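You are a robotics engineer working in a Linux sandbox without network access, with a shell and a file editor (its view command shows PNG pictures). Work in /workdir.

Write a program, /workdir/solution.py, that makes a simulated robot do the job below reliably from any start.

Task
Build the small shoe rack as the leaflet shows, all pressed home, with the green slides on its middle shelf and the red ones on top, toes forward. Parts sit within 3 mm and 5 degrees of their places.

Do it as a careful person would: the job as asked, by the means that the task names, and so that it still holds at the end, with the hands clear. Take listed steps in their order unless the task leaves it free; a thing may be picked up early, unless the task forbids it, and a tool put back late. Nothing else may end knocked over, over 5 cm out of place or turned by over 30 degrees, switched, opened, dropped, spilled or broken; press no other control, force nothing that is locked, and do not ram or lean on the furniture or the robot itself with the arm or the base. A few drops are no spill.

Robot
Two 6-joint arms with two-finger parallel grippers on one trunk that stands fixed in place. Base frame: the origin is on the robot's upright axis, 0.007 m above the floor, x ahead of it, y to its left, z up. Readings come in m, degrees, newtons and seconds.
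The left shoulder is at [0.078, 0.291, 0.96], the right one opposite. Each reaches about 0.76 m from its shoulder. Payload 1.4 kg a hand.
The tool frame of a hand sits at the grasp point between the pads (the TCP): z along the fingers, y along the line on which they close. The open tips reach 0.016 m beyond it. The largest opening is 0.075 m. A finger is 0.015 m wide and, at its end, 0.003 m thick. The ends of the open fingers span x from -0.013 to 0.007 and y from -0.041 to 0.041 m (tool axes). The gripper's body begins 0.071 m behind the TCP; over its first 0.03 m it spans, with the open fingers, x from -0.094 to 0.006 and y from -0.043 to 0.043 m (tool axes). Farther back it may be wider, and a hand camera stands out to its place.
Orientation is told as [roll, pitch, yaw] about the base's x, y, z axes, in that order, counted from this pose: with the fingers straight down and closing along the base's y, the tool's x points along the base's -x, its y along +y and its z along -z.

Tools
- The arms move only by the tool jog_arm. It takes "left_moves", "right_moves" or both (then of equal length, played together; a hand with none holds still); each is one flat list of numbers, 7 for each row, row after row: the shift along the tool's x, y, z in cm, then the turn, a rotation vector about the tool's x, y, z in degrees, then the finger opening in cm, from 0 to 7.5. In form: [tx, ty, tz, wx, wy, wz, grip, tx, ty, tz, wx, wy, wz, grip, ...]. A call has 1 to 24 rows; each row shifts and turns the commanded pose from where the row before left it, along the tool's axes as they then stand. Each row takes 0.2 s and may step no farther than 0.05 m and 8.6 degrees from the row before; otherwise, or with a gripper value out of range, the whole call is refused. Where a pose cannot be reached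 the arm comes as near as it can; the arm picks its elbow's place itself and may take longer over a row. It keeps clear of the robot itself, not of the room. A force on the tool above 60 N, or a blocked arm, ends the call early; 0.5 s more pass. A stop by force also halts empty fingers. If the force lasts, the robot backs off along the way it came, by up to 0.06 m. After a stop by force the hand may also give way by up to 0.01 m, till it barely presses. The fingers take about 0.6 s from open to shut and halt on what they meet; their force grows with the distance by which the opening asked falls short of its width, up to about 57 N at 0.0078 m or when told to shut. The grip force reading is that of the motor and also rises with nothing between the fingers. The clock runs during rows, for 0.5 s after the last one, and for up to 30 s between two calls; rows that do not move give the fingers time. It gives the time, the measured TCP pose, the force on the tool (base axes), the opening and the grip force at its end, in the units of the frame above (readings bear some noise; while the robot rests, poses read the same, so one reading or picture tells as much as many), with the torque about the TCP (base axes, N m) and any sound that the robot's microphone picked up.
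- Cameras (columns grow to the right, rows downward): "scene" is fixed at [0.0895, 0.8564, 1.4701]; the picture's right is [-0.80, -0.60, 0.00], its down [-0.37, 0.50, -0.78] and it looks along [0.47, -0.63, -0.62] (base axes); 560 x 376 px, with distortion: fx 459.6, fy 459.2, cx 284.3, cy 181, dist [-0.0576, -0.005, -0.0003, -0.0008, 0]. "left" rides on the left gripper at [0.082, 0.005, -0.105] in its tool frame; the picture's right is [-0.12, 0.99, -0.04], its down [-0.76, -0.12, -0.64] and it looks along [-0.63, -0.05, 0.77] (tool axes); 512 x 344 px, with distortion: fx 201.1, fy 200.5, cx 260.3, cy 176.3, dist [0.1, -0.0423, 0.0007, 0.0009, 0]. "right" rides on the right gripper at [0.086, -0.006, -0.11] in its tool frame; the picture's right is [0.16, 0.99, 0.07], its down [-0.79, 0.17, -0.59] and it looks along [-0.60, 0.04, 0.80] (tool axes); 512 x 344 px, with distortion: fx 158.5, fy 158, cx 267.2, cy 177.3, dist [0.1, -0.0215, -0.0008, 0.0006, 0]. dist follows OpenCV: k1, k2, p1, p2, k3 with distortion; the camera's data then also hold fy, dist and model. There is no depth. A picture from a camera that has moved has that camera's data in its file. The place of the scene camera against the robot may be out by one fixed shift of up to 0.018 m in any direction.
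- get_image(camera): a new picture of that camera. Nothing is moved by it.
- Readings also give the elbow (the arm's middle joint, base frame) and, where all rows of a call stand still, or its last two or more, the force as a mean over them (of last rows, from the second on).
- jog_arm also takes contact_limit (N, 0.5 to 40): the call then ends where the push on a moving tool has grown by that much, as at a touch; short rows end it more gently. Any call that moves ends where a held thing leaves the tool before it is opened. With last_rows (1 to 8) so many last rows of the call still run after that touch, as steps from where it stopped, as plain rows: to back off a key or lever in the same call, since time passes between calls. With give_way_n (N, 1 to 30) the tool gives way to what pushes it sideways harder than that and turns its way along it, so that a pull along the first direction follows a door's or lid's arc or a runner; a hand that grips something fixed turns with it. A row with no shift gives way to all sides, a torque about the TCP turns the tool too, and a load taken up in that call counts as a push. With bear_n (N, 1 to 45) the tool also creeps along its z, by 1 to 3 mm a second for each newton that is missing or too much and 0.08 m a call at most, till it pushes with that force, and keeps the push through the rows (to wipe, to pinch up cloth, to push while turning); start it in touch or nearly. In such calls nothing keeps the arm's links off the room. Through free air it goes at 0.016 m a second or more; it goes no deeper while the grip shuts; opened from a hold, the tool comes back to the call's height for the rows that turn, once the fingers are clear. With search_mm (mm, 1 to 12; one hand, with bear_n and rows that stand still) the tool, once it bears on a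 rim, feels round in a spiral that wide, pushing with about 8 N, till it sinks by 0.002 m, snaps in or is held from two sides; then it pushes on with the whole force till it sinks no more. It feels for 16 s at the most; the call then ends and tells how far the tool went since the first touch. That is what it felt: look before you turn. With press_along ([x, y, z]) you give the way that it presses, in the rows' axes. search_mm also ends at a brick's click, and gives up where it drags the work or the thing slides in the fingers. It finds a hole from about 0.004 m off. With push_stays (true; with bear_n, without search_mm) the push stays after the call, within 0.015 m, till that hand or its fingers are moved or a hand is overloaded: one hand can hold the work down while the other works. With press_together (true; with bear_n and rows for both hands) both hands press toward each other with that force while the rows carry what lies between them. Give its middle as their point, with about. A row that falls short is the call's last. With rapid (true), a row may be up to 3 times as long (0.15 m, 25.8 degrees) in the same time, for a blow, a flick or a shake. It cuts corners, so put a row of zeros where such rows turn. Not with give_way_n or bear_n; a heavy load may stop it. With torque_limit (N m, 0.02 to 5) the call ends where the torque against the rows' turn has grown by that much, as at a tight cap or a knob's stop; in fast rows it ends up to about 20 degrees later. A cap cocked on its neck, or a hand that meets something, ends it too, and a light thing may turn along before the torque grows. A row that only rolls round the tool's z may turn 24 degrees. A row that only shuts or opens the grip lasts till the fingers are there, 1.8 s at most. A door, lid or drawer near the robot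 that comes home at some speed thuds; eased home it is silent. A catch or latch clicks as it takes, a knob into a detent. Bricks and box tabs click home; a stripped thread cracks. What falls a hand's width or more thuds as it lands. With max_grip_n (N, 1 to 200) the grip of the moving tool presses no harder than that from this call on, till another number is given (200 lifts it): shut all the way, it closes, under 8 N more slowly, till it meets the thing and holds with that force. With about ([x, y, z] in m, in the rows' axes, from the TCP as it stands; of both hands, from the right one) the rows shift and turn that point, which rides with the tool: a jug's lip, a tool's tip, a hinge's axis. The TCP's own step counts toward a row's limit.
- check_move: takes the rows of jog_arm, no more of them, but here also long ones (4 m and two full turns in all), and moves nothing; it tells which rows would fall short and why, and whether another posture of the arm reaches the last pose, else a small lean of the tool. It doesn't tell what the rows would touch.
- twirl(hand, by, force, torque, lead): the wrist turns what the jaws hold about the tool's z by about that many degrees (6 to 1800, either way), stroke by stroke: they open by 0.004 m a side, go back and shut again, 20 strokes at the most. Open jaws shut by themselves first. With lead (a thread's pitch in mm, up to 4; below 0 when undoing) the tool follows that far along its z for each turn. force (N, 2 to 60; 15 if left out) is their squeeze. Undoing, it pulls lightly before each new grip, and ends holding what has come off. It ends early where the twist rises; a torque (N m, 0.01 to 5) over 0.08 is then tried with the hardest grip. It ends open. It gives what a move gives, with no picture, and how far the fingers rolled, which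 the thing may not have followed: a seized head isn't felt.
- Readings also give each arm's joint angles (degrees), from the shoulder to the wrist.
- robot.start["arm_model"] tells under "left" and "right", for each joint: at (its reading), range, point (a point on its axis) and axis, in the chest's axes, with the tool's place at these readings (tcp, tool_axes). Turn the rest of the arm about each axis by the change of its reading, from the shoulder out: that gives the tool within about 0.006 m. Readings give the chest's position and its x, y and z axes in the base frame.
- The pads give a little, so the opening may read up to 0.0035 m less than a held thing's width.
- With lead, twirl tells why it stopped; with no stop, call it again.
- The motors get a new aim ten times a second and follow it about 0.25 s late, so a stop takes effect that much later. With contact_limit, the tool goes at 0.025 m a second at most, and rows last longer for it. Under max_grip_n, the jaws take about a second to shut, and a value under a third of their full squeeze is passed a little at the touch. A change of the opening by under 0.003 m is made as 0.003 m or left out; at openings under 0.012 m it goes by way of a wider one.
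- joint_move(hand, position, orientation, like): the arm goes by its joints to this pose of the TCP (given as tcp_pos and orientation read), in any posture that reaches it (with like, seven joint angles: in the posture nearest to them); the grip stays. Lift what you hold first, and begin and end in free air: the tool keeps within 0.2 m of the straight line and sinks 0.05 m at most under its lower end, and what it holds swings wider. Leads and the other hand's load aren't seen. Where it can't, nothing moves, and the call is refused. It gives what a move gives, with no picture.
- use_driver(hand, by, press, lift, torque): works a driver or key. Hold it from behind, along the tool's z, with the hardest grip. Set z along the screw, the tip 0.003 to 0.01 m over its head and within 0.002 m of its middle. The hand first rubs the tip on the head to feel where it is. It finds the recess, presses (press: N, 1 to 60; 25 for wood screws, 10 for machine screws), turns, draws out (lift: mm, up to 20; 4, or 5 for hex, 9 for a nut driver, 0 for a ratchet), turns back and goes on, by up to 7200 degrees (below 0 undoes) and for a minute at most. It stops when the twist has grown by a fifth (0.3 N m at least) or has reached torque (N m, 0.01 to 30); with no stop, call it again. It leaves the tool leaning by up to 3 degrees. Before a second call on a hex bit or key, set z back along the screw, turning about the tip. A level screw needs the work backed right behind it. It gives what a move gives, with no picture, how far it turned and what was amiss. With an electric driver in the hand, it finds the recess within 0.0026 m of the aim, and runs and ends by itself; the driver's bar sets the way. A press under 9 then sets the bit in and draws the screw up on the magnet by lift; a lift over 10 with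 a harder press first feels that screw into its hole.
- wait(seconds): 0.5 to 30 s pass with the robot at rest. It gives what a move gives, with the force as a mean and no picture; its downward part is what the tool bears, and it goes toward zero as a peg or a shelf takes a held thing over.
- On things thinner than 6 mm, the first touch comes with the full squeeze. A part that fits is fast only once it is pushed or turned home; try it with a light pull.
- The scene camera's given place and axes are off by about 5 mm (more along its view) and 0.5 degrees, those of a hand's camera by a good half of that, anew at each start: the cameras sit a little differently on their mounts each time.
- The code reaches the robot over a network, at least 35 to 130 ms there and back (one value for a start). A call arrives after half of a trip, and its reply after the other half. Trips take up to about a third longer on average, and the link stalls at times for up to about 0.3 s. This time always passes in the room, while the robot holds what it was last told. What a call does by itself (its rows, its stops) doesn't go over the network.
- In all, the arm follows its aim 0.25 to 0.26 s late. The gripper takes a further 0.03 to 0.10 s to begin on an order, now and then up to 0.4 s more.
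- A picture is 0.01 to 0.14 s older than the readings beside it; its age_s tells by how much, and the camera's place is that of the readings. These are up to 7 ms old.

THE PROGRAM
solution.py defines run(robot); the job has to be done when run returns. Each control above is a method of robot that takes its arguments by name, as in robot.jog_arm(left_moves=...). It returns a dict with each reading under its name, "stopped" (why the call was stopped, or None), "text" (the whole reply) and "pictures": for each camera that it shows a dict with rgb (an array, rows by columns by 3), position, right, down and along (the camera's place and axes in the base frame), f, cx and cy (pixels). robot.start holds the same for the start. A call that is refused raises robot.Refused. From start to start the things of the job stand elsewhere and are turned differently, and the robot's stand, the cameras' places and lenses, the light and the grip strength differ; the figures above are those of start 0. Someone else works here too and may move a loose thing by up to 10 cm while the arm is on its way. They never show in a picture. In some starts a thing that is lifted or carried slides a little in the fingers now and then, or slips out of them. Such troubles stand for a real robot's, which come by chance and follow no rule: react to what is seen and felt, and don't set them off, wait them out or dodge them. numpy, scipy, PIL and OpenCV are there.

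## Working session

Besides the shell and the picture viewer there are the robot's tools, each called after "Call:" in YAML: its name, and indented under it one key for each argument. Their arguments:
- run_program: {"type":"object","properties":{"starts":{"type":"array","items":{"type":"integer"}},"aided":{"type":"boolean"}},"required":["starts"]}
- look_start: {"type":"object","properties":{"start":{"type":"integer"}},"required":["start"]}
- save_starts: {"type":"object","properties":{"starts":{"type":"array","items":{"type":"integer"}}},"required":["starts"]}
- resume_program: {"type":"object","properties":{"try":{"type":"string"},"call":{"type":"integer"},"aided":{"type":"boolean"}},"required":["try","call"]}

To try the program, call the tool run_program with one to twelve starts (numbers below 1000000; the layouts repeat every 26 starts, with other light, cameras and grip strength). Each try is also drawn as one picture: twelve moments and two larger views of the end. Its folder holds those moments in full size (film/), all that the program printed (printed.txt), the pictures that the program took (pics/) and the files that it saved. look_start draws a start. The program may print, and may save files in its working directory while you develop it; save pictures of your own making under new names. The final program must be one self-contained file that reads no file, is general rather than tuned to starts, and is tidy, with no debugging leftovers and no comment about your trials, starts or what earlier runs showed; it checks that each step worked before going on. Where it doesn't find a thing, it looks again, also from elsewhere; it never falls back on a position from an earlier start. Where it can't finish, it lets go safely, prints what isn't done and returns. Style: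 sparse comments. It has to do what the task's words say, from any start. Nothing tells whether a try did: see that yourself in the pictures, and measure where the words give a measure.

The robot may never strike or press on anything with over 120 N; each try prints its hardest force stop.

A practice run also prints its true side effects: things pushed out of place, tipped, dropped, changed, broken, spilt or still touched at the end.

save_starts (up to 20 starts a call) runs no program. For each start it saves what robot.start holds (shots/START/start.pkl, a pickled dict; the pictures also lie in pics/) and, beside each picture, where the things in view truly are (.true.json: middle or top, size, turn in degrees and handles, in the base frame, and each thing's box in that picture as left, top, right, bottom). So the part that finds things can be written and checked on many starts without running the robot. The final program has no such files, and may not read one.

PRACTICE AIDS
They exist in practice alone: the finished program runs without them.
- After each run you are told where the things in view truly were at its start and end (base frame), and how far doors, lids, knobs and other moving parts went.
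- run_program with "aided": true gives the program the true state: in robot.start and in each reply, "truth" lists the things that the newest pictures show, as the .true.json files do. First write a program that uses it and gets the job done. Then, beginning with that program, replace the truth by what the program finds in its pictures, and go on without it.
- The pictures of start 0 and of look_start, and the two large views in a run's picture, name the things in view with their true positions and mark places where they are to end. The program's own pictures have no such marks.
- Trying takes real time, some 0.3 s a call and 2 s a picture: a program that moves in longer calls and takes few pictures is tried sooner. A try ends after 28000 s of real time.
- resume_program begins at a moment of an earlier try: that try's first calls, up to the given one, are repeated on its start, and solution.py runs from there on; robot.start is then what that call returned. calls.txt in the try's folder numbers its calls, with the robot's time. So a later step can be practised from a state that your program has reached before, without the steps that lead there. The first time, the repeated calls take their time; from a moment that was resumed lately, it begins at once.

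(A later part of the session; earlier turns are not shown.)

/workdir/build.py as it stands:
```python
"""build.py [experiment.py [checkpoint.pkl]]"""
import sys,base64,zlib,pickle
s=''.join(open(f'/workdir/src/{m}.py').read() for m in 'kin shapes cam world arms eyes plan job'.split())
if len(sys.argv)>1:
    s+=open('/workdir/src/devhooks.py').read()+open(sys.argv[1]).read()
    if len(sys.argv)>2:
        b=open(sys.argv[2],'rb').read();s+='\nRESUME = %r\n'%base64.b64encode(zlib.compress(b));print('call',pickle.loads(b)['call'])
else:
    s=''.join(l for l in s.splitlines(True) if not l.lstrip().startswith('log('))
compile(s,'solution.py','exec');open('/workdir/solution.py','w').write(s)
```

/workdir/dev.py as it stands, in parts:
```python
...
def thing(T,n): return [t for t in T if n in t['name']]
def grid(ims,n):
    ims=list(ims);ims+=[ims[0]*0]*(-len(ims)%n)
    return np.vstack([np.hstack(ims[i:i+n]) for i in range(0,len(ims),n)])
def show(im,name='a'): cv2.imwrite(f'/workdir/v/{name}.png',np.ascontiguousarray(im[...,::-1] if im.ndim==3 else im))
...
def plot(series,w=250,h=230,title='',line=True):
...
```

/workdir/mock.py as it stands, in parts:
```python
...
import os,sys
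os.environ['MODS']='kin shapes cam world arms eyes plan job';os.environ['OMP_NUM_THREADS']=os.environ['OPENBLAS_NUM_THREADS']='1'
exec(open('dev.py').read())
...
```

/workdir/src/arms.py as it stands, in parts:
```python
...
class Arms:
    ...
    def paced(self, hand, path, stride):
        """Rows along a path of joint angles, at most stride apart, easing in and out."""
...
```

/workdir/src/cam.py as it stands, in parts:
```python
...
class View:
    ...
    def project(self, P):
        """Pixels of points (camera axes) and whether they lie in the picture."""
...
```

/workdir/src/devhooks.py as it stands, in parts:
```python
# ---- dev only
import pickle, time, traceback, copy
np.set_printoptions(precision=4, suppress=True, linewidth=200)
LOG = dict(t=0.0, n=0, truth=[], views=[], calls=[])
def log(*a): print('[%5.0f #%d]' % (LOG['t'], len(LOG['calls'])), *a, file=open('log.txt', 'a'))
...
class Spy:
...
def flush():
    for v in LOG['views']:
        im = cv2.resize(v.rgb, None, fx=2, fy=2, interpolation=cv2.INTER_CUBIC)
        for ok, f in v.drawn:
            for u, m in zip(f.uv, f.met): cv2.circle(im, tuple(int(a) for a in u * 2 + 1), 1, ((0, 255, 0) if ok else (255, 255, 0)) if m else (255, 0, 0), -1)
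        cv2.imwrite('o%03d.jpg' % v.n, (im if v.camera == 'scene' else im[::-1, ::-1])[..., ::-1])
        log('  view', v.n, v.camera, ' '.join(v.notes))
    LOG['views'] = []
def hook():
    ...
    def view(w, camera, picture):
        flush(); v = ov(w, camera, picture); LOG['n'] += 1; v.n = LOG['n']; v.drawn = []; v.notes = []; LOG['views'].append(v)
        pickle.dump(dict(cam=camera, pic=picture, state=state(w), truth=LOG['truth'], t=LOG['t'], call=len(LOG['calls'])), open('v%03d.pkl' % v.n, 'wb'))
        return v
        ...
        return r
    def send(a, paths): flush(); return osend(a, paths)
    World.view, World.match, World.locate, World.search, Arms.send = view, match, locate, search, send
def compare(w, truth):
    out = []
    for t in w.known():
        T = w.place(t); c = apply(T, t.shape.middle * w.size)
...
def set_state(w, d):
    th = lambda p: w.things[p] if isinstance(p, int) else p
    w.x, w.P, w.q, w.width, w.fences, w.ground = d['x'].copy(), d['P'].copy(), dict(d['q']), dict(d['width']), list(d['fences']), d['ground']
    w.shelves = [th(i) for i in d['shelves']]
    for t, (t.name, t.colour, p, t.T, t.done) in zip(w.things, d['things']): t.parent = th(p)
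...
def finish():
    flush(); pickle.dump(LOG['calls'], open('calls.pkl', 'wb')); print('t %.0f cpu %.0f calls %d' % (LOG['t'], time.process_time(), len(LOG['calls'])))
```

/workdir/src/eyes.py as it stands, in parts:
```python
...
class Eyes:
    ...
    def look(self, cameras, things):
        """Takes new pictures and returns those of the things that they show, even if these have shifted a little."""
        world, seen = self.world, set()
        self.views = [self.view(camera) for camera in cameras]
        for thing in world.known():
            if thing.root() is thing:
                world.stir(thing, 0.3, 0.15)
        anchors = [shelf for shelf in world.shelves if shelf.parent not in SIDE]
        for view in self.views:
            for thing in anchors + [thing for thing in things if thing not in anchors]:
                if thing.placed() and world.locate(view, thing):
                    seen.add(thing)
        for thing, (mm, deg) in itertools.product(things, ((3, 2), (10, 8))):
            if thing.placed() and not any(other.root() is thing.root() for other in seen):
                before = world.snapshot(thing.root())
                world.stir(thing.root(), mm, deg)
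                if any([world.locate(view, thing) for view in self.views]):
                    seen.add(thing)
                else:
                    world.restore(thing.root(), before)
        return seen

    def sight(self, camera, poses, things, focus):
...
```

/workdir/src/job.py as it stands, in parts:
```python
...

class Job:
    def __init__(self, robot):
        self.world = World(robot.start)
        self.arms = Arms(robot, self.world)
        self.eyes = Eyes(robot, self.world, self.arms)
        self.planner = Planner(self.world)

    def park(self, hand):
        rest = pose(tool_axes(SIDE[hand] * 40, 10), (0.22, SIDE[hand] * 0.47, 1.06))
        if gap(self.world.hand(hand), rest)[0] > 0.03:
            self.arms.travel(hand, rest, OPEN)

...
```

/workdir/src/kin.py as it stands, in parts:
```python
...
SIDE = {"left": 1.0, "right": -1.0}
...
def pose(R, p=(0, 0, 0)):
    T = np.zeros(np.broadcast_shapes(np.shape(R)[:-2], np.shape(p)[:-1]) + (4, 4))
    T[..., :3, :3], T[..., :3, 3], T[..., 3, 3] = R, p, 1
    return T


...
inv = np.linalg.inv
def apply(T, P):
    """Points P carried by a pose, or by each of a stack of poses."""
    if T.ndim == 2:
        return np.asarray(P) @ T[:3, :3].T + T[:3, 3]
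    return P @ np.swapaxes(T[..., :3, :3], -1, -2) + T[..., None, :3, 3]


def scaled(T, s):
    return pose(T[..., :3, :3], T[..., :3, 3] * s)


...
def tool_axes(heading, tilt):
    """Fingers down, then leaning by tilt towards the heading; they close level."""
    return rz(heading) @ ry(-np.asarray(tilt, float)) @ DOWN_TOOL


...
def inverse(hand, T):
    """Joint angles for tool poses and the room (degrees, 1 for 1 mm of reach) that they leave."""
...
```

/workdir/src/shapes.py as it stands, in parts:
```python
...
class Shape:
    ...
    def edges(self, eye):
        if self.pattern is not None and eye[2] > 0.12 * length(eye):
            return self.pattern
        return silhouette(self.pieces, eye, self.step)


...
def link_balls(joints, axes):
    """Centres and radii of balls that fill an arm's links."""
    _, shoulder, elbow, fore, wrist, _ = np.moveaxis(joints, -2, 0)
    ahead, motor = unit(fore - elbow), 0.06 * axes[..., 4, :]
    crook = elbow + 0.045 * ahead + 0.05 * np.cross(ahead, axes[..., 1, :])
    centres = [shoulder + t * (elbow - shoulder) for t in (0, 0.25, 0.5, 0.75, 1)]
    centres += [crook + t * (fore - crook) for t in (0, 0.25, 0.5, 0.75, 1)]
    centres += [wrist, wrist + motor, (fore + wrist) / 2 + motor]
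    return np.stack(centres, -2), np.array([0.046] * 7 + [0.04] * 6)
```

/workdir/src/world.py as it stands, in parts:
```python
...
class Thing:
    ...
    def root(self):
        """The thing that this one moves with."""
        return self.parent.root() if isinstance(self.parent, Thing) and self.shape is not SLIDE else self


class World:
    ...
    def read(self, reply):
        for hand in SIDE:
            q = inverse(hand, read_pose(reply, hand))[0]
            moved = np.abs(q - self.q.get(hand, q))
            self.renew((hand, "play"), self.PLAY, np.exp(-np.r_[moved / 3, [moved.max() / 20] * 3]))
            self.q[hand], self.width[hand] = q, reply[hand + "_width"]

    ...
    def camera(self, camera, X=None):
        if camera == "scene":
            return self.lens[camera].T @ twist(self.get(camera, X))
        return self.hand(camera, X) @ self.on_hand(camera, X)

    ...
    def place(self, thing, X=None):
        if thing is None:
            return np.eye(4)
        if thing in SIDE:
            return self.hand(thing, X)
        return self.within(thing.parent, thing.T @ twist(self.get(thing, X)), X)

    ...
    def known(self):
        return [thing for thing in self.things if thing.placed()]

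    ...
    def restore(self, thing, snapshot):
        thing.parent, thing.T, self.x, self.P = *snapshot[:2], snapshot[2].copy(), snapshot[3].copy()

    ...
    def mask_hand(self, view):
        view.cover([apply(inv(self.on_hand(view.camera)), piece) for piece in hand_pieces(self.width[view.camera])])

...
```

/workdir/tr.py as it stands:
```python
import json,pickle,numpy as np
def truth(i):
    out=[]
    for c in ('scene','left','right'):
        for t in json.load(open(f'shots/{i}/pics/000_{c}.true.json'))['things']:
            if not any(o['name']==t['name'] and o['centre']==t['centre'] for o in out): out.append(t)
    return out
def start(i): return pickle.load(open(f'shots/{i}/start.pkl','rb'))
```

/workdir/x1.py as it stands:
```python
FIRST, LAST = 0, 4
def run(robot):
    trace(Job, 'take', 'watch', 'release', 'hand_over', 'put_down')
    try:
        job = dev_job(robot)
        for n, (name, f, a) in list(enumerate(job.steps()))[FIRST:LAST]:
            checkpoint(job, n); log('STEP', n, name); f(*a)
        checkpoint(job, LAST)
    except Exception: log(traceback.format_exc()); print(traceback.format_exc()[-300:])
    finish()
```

```bash
cd /workdir && grep -v "^  \|^Trace" runs/011_start16/log.txt | tail -9 | cut -c1-330; grep -v "^  \|^Trace" runs/011_start4/log.txt | tail -9| cut -c1-330
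cat > sheet.py <<'E'
import sys,cv2,numpy as np,glob
ims=[];cols=2;W=800
for a in sys.argv[1:]:
    if a.startswith('c='): cols=int(a[2:]);W=1600//cols
    elif 'start' in a: d='runs/'+a
    else: ims.append(cv2.imread('%s/o%03d.jpg'%(d,int(a))))
ims=[cv2.resize(i,(W,W*344//512),interpolation=cv2.INTER_AREA) for i in ims];ims+=[ims[0]*0]*(-len(ims)%cols)
cv2.imwrite('v/a.png',np.vstack([np.hstack(ims[i:i+cols]) for i in range(0,len(ims),cols)]))
E
ls runs/011_start16/o* runs/011_start4/o* | tail -30 | tr '\n' ' '
```

```text
[   26 #16] STEP 0 a tube on the blue shelf
[   33 #17] > take left tube8 tilt 36
[   36 #20]   view 13 left 
[   36 #20]   view 14 scene bl1(560,0.98,0.1) cr0(591,1.00,0.1) pi2(183,0.98,0.2) tu8(60,0.81,0.5) tu9(72,0.71,0.4) tu10(60,0.80,1.3) tu11(87,0.87,1.2) tu12(60,0.80,0.3) tu13(76,0.77,0.7) tu14(86,0.88,0.2) tu15(86,0.88,0.1)
[   40 #24]   view 15 left 
[   40 #24] Traceback (most recent call last):
<run_path>.Trouble: the tube isn't where it was

[   40 #24]   view 16 scene bl1(561,0.98,0.1) cr0(591,1.00,0.1) pi2(160,0.97,0.2) tu9(65,0.64,0.3) tu10(51,0.69,0.4) tu11(91,0.91,0.4) tu12(65,0.87,0.2) tu13(76,0.77,0.4) tu14(86,0.88,0.3) tu15(90,0.92,0.1)
[   15 #10] STEP 0 a tube on the blue shelf
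[   19 #11] > take left tube8 tilt 48
[   21 #14]   view 8 left 
[   21 #14]   view 9 scene bl1(592,1.00,0.1) cr2(464,1.00,0.1) pi0(592,1.00,0.1) tu8(53,0.96,0.7) tu9(64,0.93,0.7) tu10(68,0.99,0.6) tu11(60,0.88,0.5) tu12(58,0.85,0.1) tu13(59,0.86,0.6) tu14(68,0.92,0.6) tu15(54,0.72,0.5)
[   26 #19]   view 10 left 
[   26 #19] Traceback (most recent call last):
<run_path>.Trouble: the tube isn't where it was

[   26 #19]   view 11 scene bl1(592,1.00,0.1) cr2(421,0.98,0.1) pi0(592,1.00,0.1) tu9(40,1.00,0.2) tu10(68,0.99,0.1) tu11(65,0.94,0.3) tu12(56,0.82,0.2) tu13(57,0.83,0.4) tu14(69,0.93,0.5) tu15(61,0.82,0.6)
runs/011_start16/o001.jpg runs/011_start16/o002.jpg runs/011_start16/o003.jpg runs/011_start16/o004.jpg runs/011_start16/o005.jpg runs/011_start16/o006.jpg runs/011_start16/o007.jpg runs/011_start16/o008.jpg runs/011_start16/o009.jpg runs/011_start16/o010.jpg runs/011_start16/o011.jpg runs/011_start16/o012.jpg runs/011_start16/o013.jpg runs/011_start16/o014.jpg runs/011_start16/o015.jpg runs/011_start16/o016.jpg runs/011_start4/o001.jpg runs/011_start4/o002.jpg runs/011_start4/o003.jpg runs/011_start4/o004.jpg runs/011_start4/o005.jpg runs/011_start4/o006.jpg runs/011_start4/o007.jpg runs/011_start4/o008.jpg runs/011_start4/o009.jpg runs/011_start4/o010.jpg runs/011_start4/o011.jpg 
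```

```bash
cd /workdir && cat > off.py <<'E'
"""Offline replay helpers."""
import os,sys
os.environ['MODS']='kin shapes cam world arms eyes plan job devhooks';os.environ['OMP_NUM_THREADS']=os.environ['OPENBLAS_NUM_THREADS']='1'
exec(open('/workdir/dev.py').read())
def log(*a): print(*a)
def job_of(run):
    c=pickle.load(open(sorted(glob.glob(f'runs/{run}/c[0-9s]*.pkl'))[0],'rb'))
    j=Job(type('R',(),dict(start=c['start'])))
    for h in SIDE: j.world.mask_hand(j.world.lens[h])
    return j
def at_view(j,run,n):
    d=pickle.load(open(f'runs/{run}/v{n:03d}.pkl','rb'));set_state(j.world,d['state']);v=j.world.view(d['cam'],d['pic']);v.truth=d['truth'];return v
def overlay(w,v,things=None,k=2,fits=()):
    im=cv2.resize(v.rgb,None,fx=k,fy=k,interpolation=cv2.INTER_CUBIC)
    for t in (w.known() if things is None else things):
        T=scaled(inv(w.camera(v.camera))@w.place(t),1/w.size);uv,ok=v.project(apply(T,t.shape.edges(inv(T)[:3,3])[:,:3]))
        for u in uv[ok]: cv2.circle(im,tuple(int(a) for a in (u+.5)*k),0 if k<3 else 1,(255,0,255),-1)
    for f in fits:
        if f and f.count:
            for u,m in zip(f.uv,f.met): cv2.circle(im,tuple(int(a) for a in (u+.5)*k),1,(0,255,0) if m else (255,0,0),-1)
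    cv2.drawContours(im,[c*k for c in cv2.findContours(v.mask,cv2.RETR_LIST,cv2.CHAIN_APPROX_SIMPLE)[0]],-1,(255,255,0))
    return im if v.camera=='scene' else im[::-1,::-1]
E
cat > t1.py <<'E'
exec(open('off.py').read())
ims=[]
for run,ns in (('011_start16',(13,15)),('011_start4',(8,10))):
    j=job_of(run)
    for n in ns: v=at_view(j,run,n);ims.append(cv2.resize(overlay(j.world,v),(768,516),interpolation=cv2.INTER_AREA))
show(grid(ims,2))
E
python t1.py
```

```text
(no output)
```

View /workdir/v/a.png

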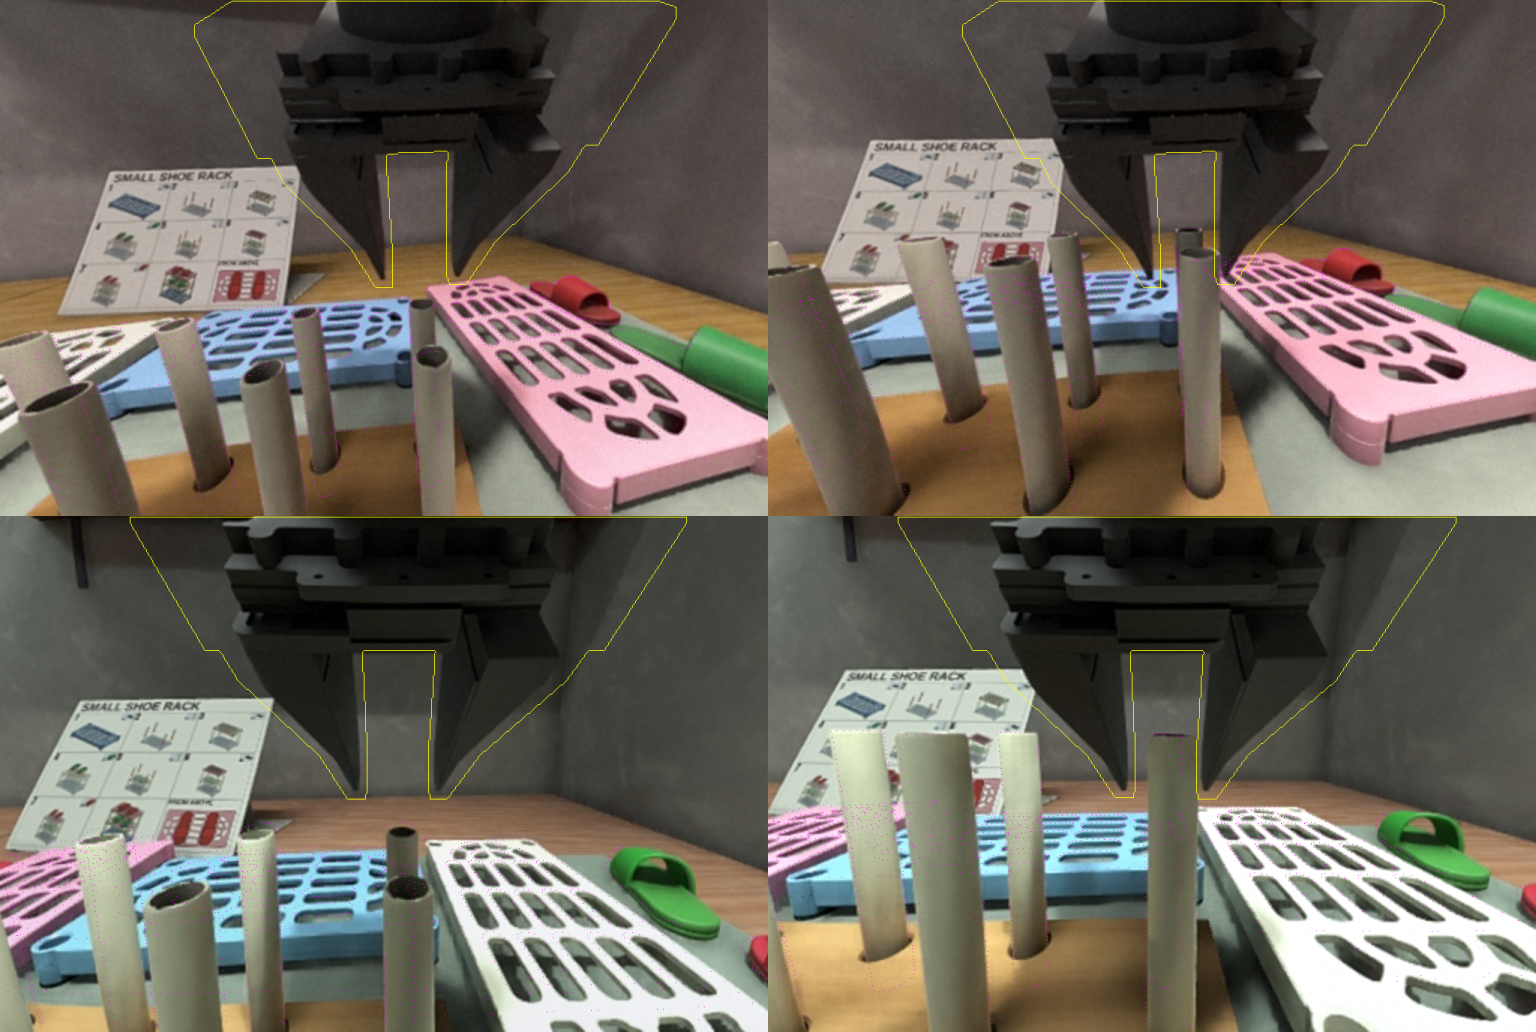

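```bash
cd /workdir && rm -f .gitignore && python - <<'E'
p='/workdir/src/devhooks.py';s=open(p).read()
s=s.replace("        flush(); v = ov(w, camera, picture)","        any(u.notes for u in LOG['views']) and flush(); v = ov(w, camera, picture)")
s=s.replace("def log(*a): print(","def log(*a):\n    if a[0] != '  view': flush()\n    print(")
open(p,'w').write(s)
p='/workdir/src/eyes.py';s=open(p).read()
s=s.replace('''                    world.restore(thing.root(), before)
        return seen
''','''                    world.restore(thing.root(), before)
        return {thing for thing in things if any(other.root() is thing.root() for other in seen)}
''')
open(p,'w').write(s)
E
python build.py x1.py
```

```text
(no output)
```

Call:
run_program:
  starts: [16,4]
  aided: true

```text
start 16: the program ran to its end; ended at 232 s after 239 calls; force stops 0; side effects: none; picture: runs/012_start16/film.png
truly, at the start (base frame, m): small blue shelf middle [0.502, -0.034, 0.773], turned -99.0 degrees; small green slide middle [0.371, 0.358, 0.783], turned -164.0 degrees; small green slide middle [0.377, -0.418, 0.783], turned -160.0 degrees; small red slide middle [0.514, 0.371, 0.783], turned -170.0 degrees; small red slide middle [0.513, -0.41, 0.783], turned -175.0 degrees; small cream shelf middle [0.454, 0.208, 0.773], turned 177.0 degrees; small pink shelf middle [0.442, -0.291, 0.773], turned -177.0 degrees; short tube middle [0.338, -0.153, 0.824], turned 118.0 degrees; short tube middle [0.293, -0.147, 0.824], turned 150.0 degrees; short tube middle [0.347, -0.088, 0.824], turned 60.0 degrees; short tube middle [0.303, -0.082, 0.824], turned 57.0 degrees; short tube middle [0.356, -0.023, 0.824], turned 167.0 degrees; short tube middle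 [0.312, -0.016, 0.824], turned -151.0 degrees; short tube middle [0.366, 0.042, 0.824], turned -37.0 degrees; short tube middle [0.321, 0.049, 0.824], turned 80.0 degrees; tube block middle [0.33, -0.052, 0.771], turned 82.0 degrees
truly, at the end (base frame, m): small blue shelf middle [0.503, -0.034, 0.773], turned -98.0 degrees; small green slide middle [0.371, 0.358, 0.783], turned -164.0 degrees; small green slide middle [0.377, -0.418, 0.783], turned -160.0 degrees; small red slide middle [0.514, 0.371, 0.783], turned -170.0 degrees; small red slide middle [0.513, -0.41, 0.783], turned -175.0 degrees; small cream shelf middle [0.454, 0.208, 0.773], turned 177.0 degrees; small pink shelf middle [0.442, -0.291, 0.773], turned -177.0 degrees; short tube middle [0.581, 0.086, 0.836], turned 132.0 degrees; short tube middle [0.543, -0.17, 0.836], turned 90.0 degrees; short tube middle [0.426, -0.153, 0.836], turned 90.0 degrees; short tube middle [0.303, -0.081, 0.824], turned 57.0 degrees; short tube middle [0.357, -0.023, 0.824], turned 167.0 degrees; short tube middle [0.312, -0.016, 0.824], turned -151.0 degrees; short tube middle [0.464, 0.103, 0.836], turned -22.0 degrees; short tube middle [0.321, 0.049, 0.824], turned 80.0 degrees; tube block middle [0.33, -0.052, 0.771], turned 82.0 degrees
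t 232 cpu 29 calls 239

start 4: the program ran to its end; ended at 190 s after 190 calls; force stops 0; side effects: none; picture: runs/012_start4/film.png
truly, at the start (base frame, m): small blue shelf middle [0.597, 0.027, 0.772], turned -93.0 degrees; small green slide middle [0.497, 0.421, 0.782], turned 20.0 degrees; small green slide middle [0.583, -0.37, 0.782], turned -26.0 degrees; small red slide middle [0.436, -0.361, 0.782], turned -15.0 degrees; small red slide middle [0.668, 0.406, 0.782], turned -171.0 degrees; small cream shelf middle [0.533, -0.21, 0.772], turned -3.0 degrees; small pink shelf middle [0.592, 0.272, 0.772], turned -176.0 degrees; short tube middle [0.45, -0.081, 0.827], turned -48.0 degrees; short tube middle [0.402, -0.076, 0.827], turned 36.0 degrees; short tube middle [0.456, -0.011, 0.827], turned 125.0 degrees; short tube middle [0.408, -0.006, 0.827], turned -21.0 degrees; short tube middle [0.463, 0.059, 0.827], turned 8.0 degrees; short tube middle [0.415, 0.063, 0.827], turned -116.0 degrees; short tube middle [0.47, 0.129, 0.827], turned 24.0 degrees; short tube middle [0.422, 0.133, 0.827], turned -103.0 degrees; tube block middle [0.436, 0.026, 0.77], turned 85.0 degrees
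truly, at the end (base frame, m): small blue shelf middle [0.591, 0.027, 0.772], turned -93.0 degrees; small green slide middle [0.497, 0.421, 0.782], turned 20.0 degrees; small green slide middle [0.583, -0.37, 0.782], turned -26.0 degrees; small red slide middle [0.436, -0.361, 0.782], turned -15.0 degrees; small red slide middle [0.668, 0.406, 0.782], turned -171.0 degrees; small cream shelf middle [0.534, -0.21, 0.772], turned -3.0 degrees; small pink shelf middle [0.592, 0.272, 0.772], turned -176.0 degrees; short tube middle [0.661, 0.162, 0.839], turned -30.0 degrees; short tube middle [0.647, -0.114, 0.839], turned -52.0 degrees; short tube middle [0.522, -0.108, 0.839], turned 98.0 degrees; short tube middle [0.535, 0.168, 0.839], turned -3.0 degrees; short tube middle [0.463, 0.059, 0.827], turned 8.0 degrees; short tube middle [0.416, 0.063, 0.827], turned -116.0 degrees; short tube middle [0.47, 0.129, 0.827], turned 24.0 degrees; short tube middle [0.422, 0.133, 0.827], turned -103.0 degrees; tube block middle [0.436, 0.026, 0.77], turned 85.0 degrees
t 190 cpu 20 calls 190
```

```bash
cd /workdir; grep -v "view\|CHECK\|release\|watch" runs/012_start16/log.txt | cut -c1-100; echo; grep -v "view\|CHECK\|release\|watch" runs/012_start4/log.txt | cut -c1-100; grep view runs/012_start4/log.txt | sed -n 8,24p | cut -c1-150
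```

```text
[   27 #16] cre [10.  2. -6.] 0.2 | blu [10.  1. -6.] 0.4 | pin [11. -1. -5.] 0.2 | tub [ 9. -0. -6.
[   27 #16] STEP 0 a tube on the blue shelf
[   34 #17] > take left tube8 tilt 36
[   60 #44] settled [-5.5  4.   9.5]
[   60 #46] seen [-5.5  3.1 10.4] 1.3
[   65 #51] settled [ 0.5  0.2 13.2]
[   65 #53] seen [ 0.2  0.5 12.4] 0.2
[   67 #54] down [ 0.9 -1.7  6.4] [-0.1 -0.6  0.1]
[   68 #55] bottom [ 0.4 -0.2 -0.7] [ 1.2 -0.6  0.7]
[   71 #56] ROBOT None ['heard: snap']
[   72 #58] pressed [ 1.4 -1.   0.3] [-4.   1.5 -1.9]
[   75 #60] STEP 1 a tube on the blue shelf
[   79 #61] > take right tube9 tilt 18
[  100 #82] settled [-0.6 -0.3 13.9]
[  100 #84] seen [-1.5 -1.9 13.8] 0.8
[  105 #89] settled [-3.3 -1.1 12.3]
[  105 #91] seen [-3.2 -0.3 12.6] 0.9
[  109 #96] settled [ 1.3 -0.2 15.3]
[  109 #98] seen [ 1.1  0.7 15.6] 0.4
[  111 #99] down [0.9 1.5 9.3] [-2.8 -0.4  9.9]
[  117 #105] settled [ 0.6 -0.4 13.3]
[  117 #107] seen [-0.1 -1.2 12.8] 0.7
[  121 #112] settled [ 4.3  1.4 16.3]
[  121 #114] seen [ 4.2  0.4 16.5] 0.4
[  125 #118] settled [ 0.1  0.2 13.4]
[  125 #120] seen [ 0.3 -0.  14.2] 1.0
[  127 #121] down [ 1.4  0.4 11.5] [ 3.3 -0.3  5.8]
[  129 #123] settled [-0.   0.1 14.5]
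[  129 #125] seen [-0.3  0.4 14.9] 0.8
[  131 #126] down [-1.1 -1.1  6.1] [4.  0.8 1. ]
[  132 #127] bottom [ 0.  -0.1  2.5] [-0.3  0.  -0.3]
[  136 #130] ROBOT None ['heard: snap']
[  137 #132] pressed [ 1.  -1.3  2.3] [ 1.7 -0.4 -1. ]
[  140 #134] STEP 2 a tube on the blue shelf
[  144 #135] > take left tube14 tilt 12
[  163 #156] settled [-0.5  0.9 13.5]
[  163 #158] seen [-1.  -0.9 14. ] 0.9
[  167 #162] settled [ 0.2 -0.5 14.5]
[  167 #164] seen [ 0.8 -0.2 14.6] 1.0
[  168 #165] settled [-0.5  0.  14.7]
[  168 #167] seen [-0.9  0.  14.1] 0.9
[  170 #168] down [-3.2 -0.   9. ] [ 1.  -0.4 12.3]
[  176 #174] settled [ 0.2  0.4 14.8]
[  176 #176] seen [ 0.6  0.9 14.4] 0.3
[  177 #177] settled [-0.2  0.1 13.8]
[  177 #179] seen [ 0.2  0.6 13.8] 0.3
[  179 #180] down [-2.2  1.3  8.8] [-1.3  0.7 12.9]
[  181 #181] settled [ 0.4  0.2 14.5]
[  181 #183] seen [ 0.2 -1.1 14.8] 0.7
[  185 #188] settled [ 1.1 -0.4 14.7]
[  185 #190] seen [ 0.8 -0.3 14.1] 0.8
[  187 #191] settled [ 0.  -0.1 14.8]
[  187 #193] seen [ 0.2 -0.1 14.8] 0.8
[  189 #194] down [0.9 0.4 4.9] [-0.6  0.1  0.1]
[  190 #195] bottom [ 0.3  0.  -0.3] [ 1.6 -0.9  7.7]
[  193 #198] ROBOT None ['heard: snap']
[  194 #200] pressed [ 0.9 -0.6  0.6] [-2.4  2.4 -1.3]
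[  197 #202] STEP 3 a tube on the blue shelf
[  201 #203] > take right tube10 tilt 12
[  216 #220] settled [ 0.4 -0.  14.9]
[  216 #222] seen [ 0.3 -0.8 14.7] 0.6
[  221 #227] settled [ 0.5  0.6 14.4]
[  221 #229] seen [ 0.3  0.4 14.3] 0.4
[  222 #230] down [1.2 0.  7.1] [0.  0.1 0.1]
[  224 #231] bottom [0.7 1.6 1. ] [-0.4 -0.2  0.9]
[  228 #235] ROBOT None ['heard: snap']
[  229 #237] pressed [ 0.8  2.  -0.4] [ 0.3  0.6 -0.4]

[   15 #10] pin [ 2.  4. -6.] 0.2 | blu [ 2.  2. -6.] 0.1 | cre [ 3.  2. -6.] -0.2 | tub [ 2.  3. -6
[   15 #10] STEP 0 a tube on the blue shelf
[   19 #11] > take left tube8 tilt 48
[   41 #35] settled [-0.4 -0.2 14.4]
[   41 #37] seen [-1.1  0.1 13.3] 0.9
[   45 #42] settled [-0.3  0.1 15.3]
[   45 #44] seen [-0.4  0.6 15.2] 0.7
[   47 #46] settled [ 0.1 -0.  15.8]
[   47 #48] seen [-0.1  0.3 15.5] 0.7
[   49 #49] down [0.7 0.7 6.5] [-0.3  0.   1.5]
[   50 #50] bottom [-0.4  0.3 -1.2] [-0.1  0.   0.8]
[   55 #53] ROBOT None ['heard: snap']
[   57 #55] pressed [ 2.   1.7 -1.2] [-2.4  0.6 -0.8]
[   60 #57] STEP 1 a tube on the blue shelf
[   64 #58] > take right tube9 tilt 48
[   85 #79] settled [-1.1 -0.5 13.4]
[   85 #81] seen [-2.2 -1.5 12.1] 1.0
[   89 #86] settled [-1.9 -0.8 12.6]
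[   89 #88] seen [-2.2 -1.  12.3] 1.1
[   92 #91] settled [ 0.   0.1 14.6]
[   92 #93] seen [ 0.1  0.1 14.5] 0.7
[   94 #94] down [ 0.8 -0.3  7.7] [1.2 0.1 1.1]
[   95 #95] bottom [0.7 0.9 2.5] [0.3 0.  1.1]
[  101 #98] ROBOT None ['heard: snap']
[  103 #100] pressed [ 0.2 -1.5  1. ] [-1.7 -1.2 -2.1]
[  105 #102] STEP 2 a tube on the blue shelf
[  110 #103] > take left tube11 tilt 18
[  133 #124] settled [-1.9  0.7 14.6]
[  133 #126] seen [-1.5  0.5 15.5] 1.1
[  137 #131] settled [-2.4  0.7 14.8]
[  137 #133] seen [-3.1  0.5 14. ] 1.0
[  140 #136] settled [ 0.3  0.1 15.2]
[  140 #138] seen [ 0.7  0.1 15.4] 0.5
[  142 #139] down [ 2.3 -0.2  9.1] [-0.4  1.   3. ]
[  143 #140] bottom [ 1.8 -0.3  6.9] [-0.3 -0.3 12.4]
[  147 #144] ROBOT None ['heard: snap']
[  149 #146] pressed [-1.1  2.1  2.6] [ 0.5  0.4 -1.9]
[  151 #148] STEP 3 a tube on the blue shelf
[  155 #149] > take right tube10 tilt 18
[  176 #173] settled [-2.4 -0.7 13.4]
[  176 #175] seen [-4.  -0.7 12.5] 1.2
[  180 #180] settled [ 0.1  0.1 15.8]
[  180 #182] seen [-0.4  0.4 14.6] 0.7
[  182 #183] down [2.1 0.5 8.1] [ 0.1 -0.7  0.3]
[  184 #184] bottom [ 0.7  0.8 -0.1] [-3.5 -1.6 -1.3]
[  187 #186] ROBOT None ['heard: snap']
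[  188 #188] pressed [ 1.1 -0.1 -0.6] [-2.3 -0.9 -2. ]
[   22 #14]   view 8 left bl1(211,0.96,1.7) cr2(507,1.00,1.3) pi0(100,0.97,0.8) tu9(32,0.82,0.7) tu10(78,0.88,0.6) tu11(38,0.95,0.7) tu12(53,0.87,0.3)
[   22 #14]   view 9 scene bl1(592,1.00,0.1) cr2(464,1.00,0.1) pi0(592,1.00,0.1) tu8(53,0.96,0.7) tu9(65,0.94,0.8) tu10(69,1.00,0.7) tu11(56,0.82,0.4)
[   26 #19]   view 10 left bl1(178,0.97,0.8) cr2(507,0.99,1.5) tu9(70,0.92,1.3) tu10(91,0.88,0.9) tu11(70,0.80,0.6) tu12(48,0.91,0.6)
[   26 #19]   view 11 scene bl1(592,1.00,0.1) cr2(423,0.98,0.1) pi0(592,1.00,0.1) tu9(40,1.00,0.3) tu10(69,1.00,0.1) tu11(64,0.93,0.3) tu12(54,0.79,0.
[   34 #26]   view 12 left pi0(176,0.99,1.4) tu8(81,0.87,1.6)
[   34 #26]   view 13 scene bl1(369,1.00,0.1) pi0(592,1.00,0.1) tu8(45,0.76,1.3)
[   35 #29]   view 14 left pi0(224,0.98,1.9) tu8(83,0.89,0.2)
[   35 #29]   view 15 right cr2(576,0.99,0.3)
[   41 #37]   view 16 left pi0(235,0.99,1.0) tu8(87,0.94,0.5)
[   41 #37]   view 17 right cr2(578,1.00,0.2)
[   45 #44]   view 18 left pi0(228,0.98,0.4) tu8(85,0.91,0.7)
[   45 #44]   view 19 right cr2(578,1.00,0.1)
[   47 #48]   view 20 left pi0(227,0.99,0.5) tu8(81,0.87,0.5)
[   47 #48]   view 21 right cr2(577,0.99,0.1)
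[   68 #61]   view 22 right bl1(493,0.98,0.9) tu9(91,0.96,0.8) tu10(86,0.83,0.5)
[   68 #61]   view 23 scene bl1(584,1.00,0.3) cr2(550,1.00,0.1) pi0(592,1.00,0.3) tu9(52,0.75,0.4) tu10(67,0.97,0.9) tu11(62,0.90,0.1) tu12(55,0.81,0.
[   72 #65]   view 24 right bl1(487,0.97,0.7) tu9(99,0.97,0.7) tu10(67,0.88,0.1)
```

```bash
cd /workdir && grep view runs/012_start4/log.txt | sed -n '25,28p;38,41p;50,53p' | cut -c1-120; python sheet.py c=3 012_start4 13 14 15 24 25 35
```

```text
[   72 #65]   view 25 scene bl1(583,1.00,0.2) cr2(502,0.98,0.1) pi0(592,1.00,0.1) tu9(46,0.67,0.1) tu10(69,1.00,0.7) tu1
[   78 #70]   view 26 right bl1(97,0.96,1.5) tu9(78,0.81,1.0)
[   78 #70]   view 27 scene bl1(584,1.00,0.1) cr2(518,0.99,0.1) pi0(592,1.00,0.1) tu9(74,0.97,0.3)
[   80 #73]   view 28 right bl1(119,1.00,0.7) cr2(81,0.99,0.5) tu9(87,0.92,0.2)
[  117 #110]   view 38 left bl1(86,0.99,0.6) cr2(480,0.99,0.7) pi0(211,0.99,0.4) tu11(73,0.90,0.4) tu12(60,0.88,0.2) tu1
[  117 #110]   view 39 scene bl1(578,1.00,0.2) cr2(344,0.99,0.1) pi0(592,1.00,0.2) tu10(58,0.89,0.1) tu12(57,0.84,0.2) t
[  126 #115]   view 40 left bl1(497,0.96,1.2) pi0(516,0.98,0.7) tu11(69,0.92,1.1)
[  126 #115]   view 41 scene bl1(205,0.98,0.2) pi0(590,1.00,0.1) tu11(41,0.72,0.2)
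[  159 #152]   view 50 right bl1(438,0.99,0.6) cr2(239,1.00,1.2) pi0(133,0.97,0.5) tu10(61,0.84,1.2) tu12(57,0.86,0.8) t
[  159 #152]   view 51 scene bl1(542,0.98,0.2) cr2(278,0.94,0.1) pi0(592,1.00,0.3) tu10(51,0.91,0.8) tu12(65,0.96,0.4) t
[  162 #156]   view 52 right bl1(319,0.98,0.5) cr2(211,1.00,0.4) pi0(84,0.99,0.4) tu10(67,0.80,1.2) tu13(77,0.83,0.7) tu
[  162 #156]   view 53 scene bl1(536,0.97,0.2) cr2(207,0.95,0.0) pi0(592,1.00,0.1) tu12(66,0.97,0.2) tu13(61,0.88,0.1) t
```

View /workdir/v/a.png

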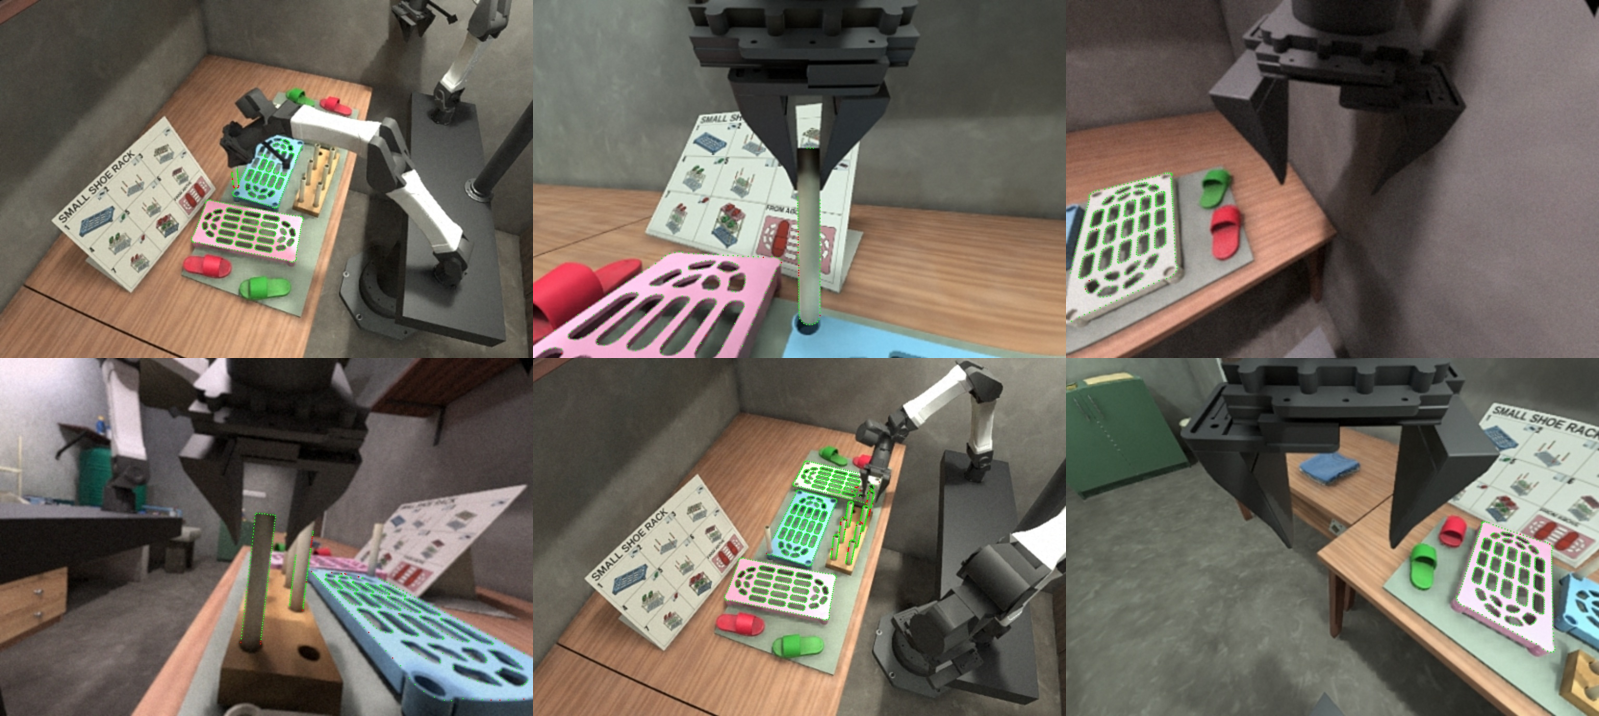

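```bash
cd /workdir && python - <<'E'
p='/workdir/src/devhooks.py';s=open(p).read()
s=s.replace("    def send(a, paths): flush(); return osend(a, paths)\n","""    def send(a, paths):
        flush(); a0, q0 = dict(a.aim), dict(a.world.q)
        try: osend(a, paths)
        finally: LOG['moves'] += [(h, sys._getframe(1).f_code.co_name, a0[h], q0[h], a.aim[h], a.world.q[h], np.array(p), a.force[h], LOG['t']) for h, p in paths.items()]
""").replace("calls=[])","calls=[], moves=[])").replace("import pickle,","import sys, pickle,").replace("pickle.dump(LOG['calls'], open('calls.pkl', 'wb'))","pickle.dump(LOG['calls'], open('calls.pkl', 'wb')); pickle.dump(LOG['moves'], open('moves.pkl', 'wb'))")
open(p,'w').write(s)
p='/workdir/src/shapes.py';s=open(p).read()
s=s.replace("centres = [shoulder + t * (elbow - shoulder) for t in (0, 0.25, 0.5, 0.75, 1)]","centres = [shoulder + t * (elbow - shoulder) for t in (0.2, 0.4, 0.6, 0.8, 1)]")
open(p,'w').write(s)
p='/workdir/src/job.py';s=open(p).read()
s=s.replace("        rest = pose(tool_axes(SIDE[hand] * 40, 10), (0.22, SIDE[hand] * 0.47, 1.06))\n","        rest = PARKED[hand]\n")
s=s.replace("\n\nclass Job:",'\nPARKED = {"left": pose(tool_axes(40, 10), (0.21, 0.43, 1.06)), "right": pose(tool_axes(0, 10), (0.24, -0.32, 1.06))}\n\n\nclass Job:')
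open(p,'w').write(s)
E
cat > x2.py <<'E'
def run(robot):
    hook(); robot = Spy(robot); job = Job(robot); a = job.arms; w = job.world; rng = np.random.default_rng(int(1e4 * robot.start['left_tcp_pos'][0]))
    for k, (x, y, z, hd, tl) in enumerate([(.42, .2, 1.0, -20, 12), (.62, .22, 1.02, -15, 48), (.48, .2, 1.05, -80, 42)]):
        a.send({h: a.paced(h, [inverse(h, pose(tool_axes(SIDE[h] * hd, tl), (x, SIDE[h] * y, z)))[0]], .045) for h in SIDE})
        base = dict(a.aim)
        for n in range(50):
            P = {}
            for h in SIDE:
                d = rng.normal(0, 1, 6) * rng.choice([0, .1, .3, 1.0], 6) * [.5, 1, .8, 1.4, 1.2, 1] - .15 * (a.aim[h] - base[h]) * (n % 4 == 0)
                rows = (1, 1, 3, 6)[(n // 5) % 4]
                P[h] = np.linspace(a.aim[h], a.aim[h] + d, rows + 1)[1:]
            a.send(P)
            if n % 3 == 0: a.send({h: [a.aim[h]] * 2 for h in SIDE})
    finish()
E
python build.py x2.py
```

```text
(no output)
```

Call:
run_program:
  starts: [16,4]
  aided: true

```text
start 16: the program crashed; ended at 220 s after 196 calls; force stops 0; side effects: none; picture: runs/013_start16/film.png
truly, at the start (base frame, m): small blue shelf middle [0.502, -0.034, 0.773], turned -99.0 degrees; small green slide middle [0.371, 0.358, 0.783], turned -164.0 degrees; small green slide middle [0.377, -0.418, 0.783], turned -160.0 degrees; small red slide middle [0.514, 0.371, 0.783], turned -170.0 degrees; small red slide middle [0.513, -0.41, 0.783], turned -175.0 degrees; small cream shelf middle [0.454, 0.208, 0.773], turned 177.0 degrees; small pink shelf middle [0.442, -0.291, 0.773], turned -177.0 degrees; short tube middle [0.338, -0.153, 0.824], turned 118.0 degrees; short tube middle [0.293, -0.147,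 0.824], turned 150.0 degrees; short tube middle [0.347, -0.088, 0.824], turned 60.0 degrees; short tube middle [0.303, -0.082, 0.824], turned 57.0 degrees; short tube middle [0.356, -0.023, 0.824], turned 167.0 degrees; short tube middle [0.312, -0.016, 0.824], turned -151.0 degrees; short tube middle [0.366, 0.042, 0.824], turned -37.0 degrees; short tube middle [0.321, 0.049, 0.824], turned 80.0 degrees; tube block middle [0.33, -0.052, 0.771], turned 82.0 degrees
truly, at the end (base frame, m): small blue shelf middle [0.502, -0.034, 0.773], turned -99.0 degrees; small green slide middle [0.371, 0.358, 0.783], turned -164.0 degrees; small green slide middle [0.377, -0.418, 0.783], turned -160.0 degrees; small red slide middle [0.514, 0.371, 0.783], turned -170.0 degrees; small red slide middle [0.513, -0.41, 0.783], turned -175.0 degrees; small cream shelf middle [0.454, 0.208, 0.773], turned 177.0 degrees; small pink shelf middle [0.442, -0.291, 0.773], turned -177.0 degrees; short tube middle [0.338, -0.153, 0.824], turned 118.0 degrees; short tube middle [0.293, -0.147, 0.824], turned 150.0 degrees; short tube middle [0.347, -0.088, 0.824], turned 60.0 degrees; short tube middle [0.303, -0.082, 0.824], turned 57.0 degrees; short tube middle [0.356, -0.023, 0.824], turned 167.0 degrees; short tube middle [0.312, -0.016, 0.824], turned -151.0 degrees; short tube middle [0.366, 0.042, 0.824], turned -37.0 degrees; short tube middle [0.321, 0.049, 0.824], turned 80.0 degrees; rack board middle [0.43, -0.032, 0.753], turned -90.0 degrees
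Traceback (most recent call last):
  File "solution.py", line 1720, in run
    a.send(P)
    ~~~~~~^^^
  File "solution.py", line 1667, in send
    try: osend(a, paths)
         ~~~~~^^^^^^^^^^
  File "solution.py", line 987, in send
    raise Trouble(f"a move ended early: {reply['stopped'] or 'out of reach'}")
<run_path>.Trouble: a move ended early: out of reach

start 4: the program ran to its end; ended at 221 s after 204 calls; force stops 0; side effects: none; picture: runs/013_start4/film.png
truly, at the start (base frame, m): small blue shelf middle [0.597, 0.027, 0.772], turned -93.0 degrees; small green slide middle [0.497, 0.421, 0.782], turned 20.0 degrees; small green slide middle [0.583, -0.37, 0.782], turned -26.0 degrees; small red slide middle [0.436, -0.361, 0.782], turned -15.0 degrees; small red slide middle [0.668, 0.406, 0.782], turned -171.0 degrees; small cream shelf middle [0.533, -0.21, 0.772], turned -3.0 degrees; small pink shelf middle [0.592, 0.272, 0.772], turned -176.0 degrees; short tube middle [0.45, -0.081, 0.827], turned -48.0 degrees; short tube middle [0.402, -0.076, 0.827], turned 36.0 degrees; short tube middle [0.456, -0.011, 0.827], turned 125.0 degrees; short tube middle [0.408, -0.006, 0.827], turned -21.0 degrees; short tube middle [0.463, 0.059, 0.827], turned 8.0 degrees; short tube middle [0.415, 0.063, 0.827], turned -116.0 degrees; short tube middle [0.47, 0.129, 0.827], turned 24.0 degrees; short tube middle [0.422, 0.133, 0.827], turned -103.0 degrees; tube block middle [0.436, 0.026, 0.77], turned 85.0 degrees
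truly, at the end (base frame, m): small blue shelf middle [0.597, 0.027, 0.772], turned -93.0 degrees; small green slide middle [0.497, 0.421, 0.782], turned 20.0 degrees; small green slide middle [0.583, -0.37, 0.782], turned -26.0 degrees; small red slide middle [0.668, 0.406, 0.782], turned -171.0 degrees; small cream shelf middle [0.533, -0.21, 0.772], turned -3.0 degrees; small pink shelf middle [0.592, 0.272, 0.772], turned -176.0 degrees; short tube middle [0.45, -0.081, 0.827], turned -48.0 degrees; short tube middle [0.402, -0.076, 0.827], turned 36.0 degrees; short tube middle [0.456, -0.011, 0.827], turned 125.0 degrees; short tube middle [0.408, -0.006, 0.827], turned -21.0 degrees; short tube middle [0.463, 0.059, 0.827], turned 8.0 degrees; short tube middle [0.415, 0.063, 0.827], turned -116.0 degrees; short tube middle [0.47, 0.129, 0.827], turned 24.0 degrees; short tube middle [0.422, 0.133, 0.827], turned -103.0 degrees; tube block middle [0.436, 0.026, 0.77], turned 85.0 degrees; rack board middle [0.538, 0.03, 0.751], turned -93.0 degrees
t 221 cpu 1 calls 204
```

```bash
cd /workdir && cat > t1.py <<'E'
exec(open('off.py').read())
M=pickle.load(open('runs/013_start4/moves.pkl','rb'))
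ims=[]
for h in SIDE:
    m=[x for x in M if x[0]==h and np.abs(x[4]-x[2]).max()<6]
    a0,q0,a1,q1=[np.array([x[k] for x in m]) for k in (2,3,4,5)];n=np.array([len(x[6]) for x in m]);seg=np.arange(len(m))*3//len(m)
    for j in range(6): ims.append(plot([((a1-q0)[seg==s,j].clip(-2,2),(a1-q1)[seg==s,j]) for s in range(3)],title=f'{h[0]} j{j+1} lag v demand',line=False))
    still=n==2
    print(h,'still dq rms',np.sqrt(((q1-q0)[still]**2).mean(0)))
    if h=='left':
        for j in range(6): ims.append(plot([(np.arange(45),(a1-q1[0])[:45,j]),(np.arange(45),(q1-q1[0])[:45,j])],title=f'j{j+1}'))
show(grid(ims,6))
E
python t1.py
```

```text
left still dq rms [0.0403 0.0712 0.1653 0.1746 0.1098 0.0678]
right still dq rms [0.0402 0.077  0.123  0.1545 0.0888 0.0892]
```

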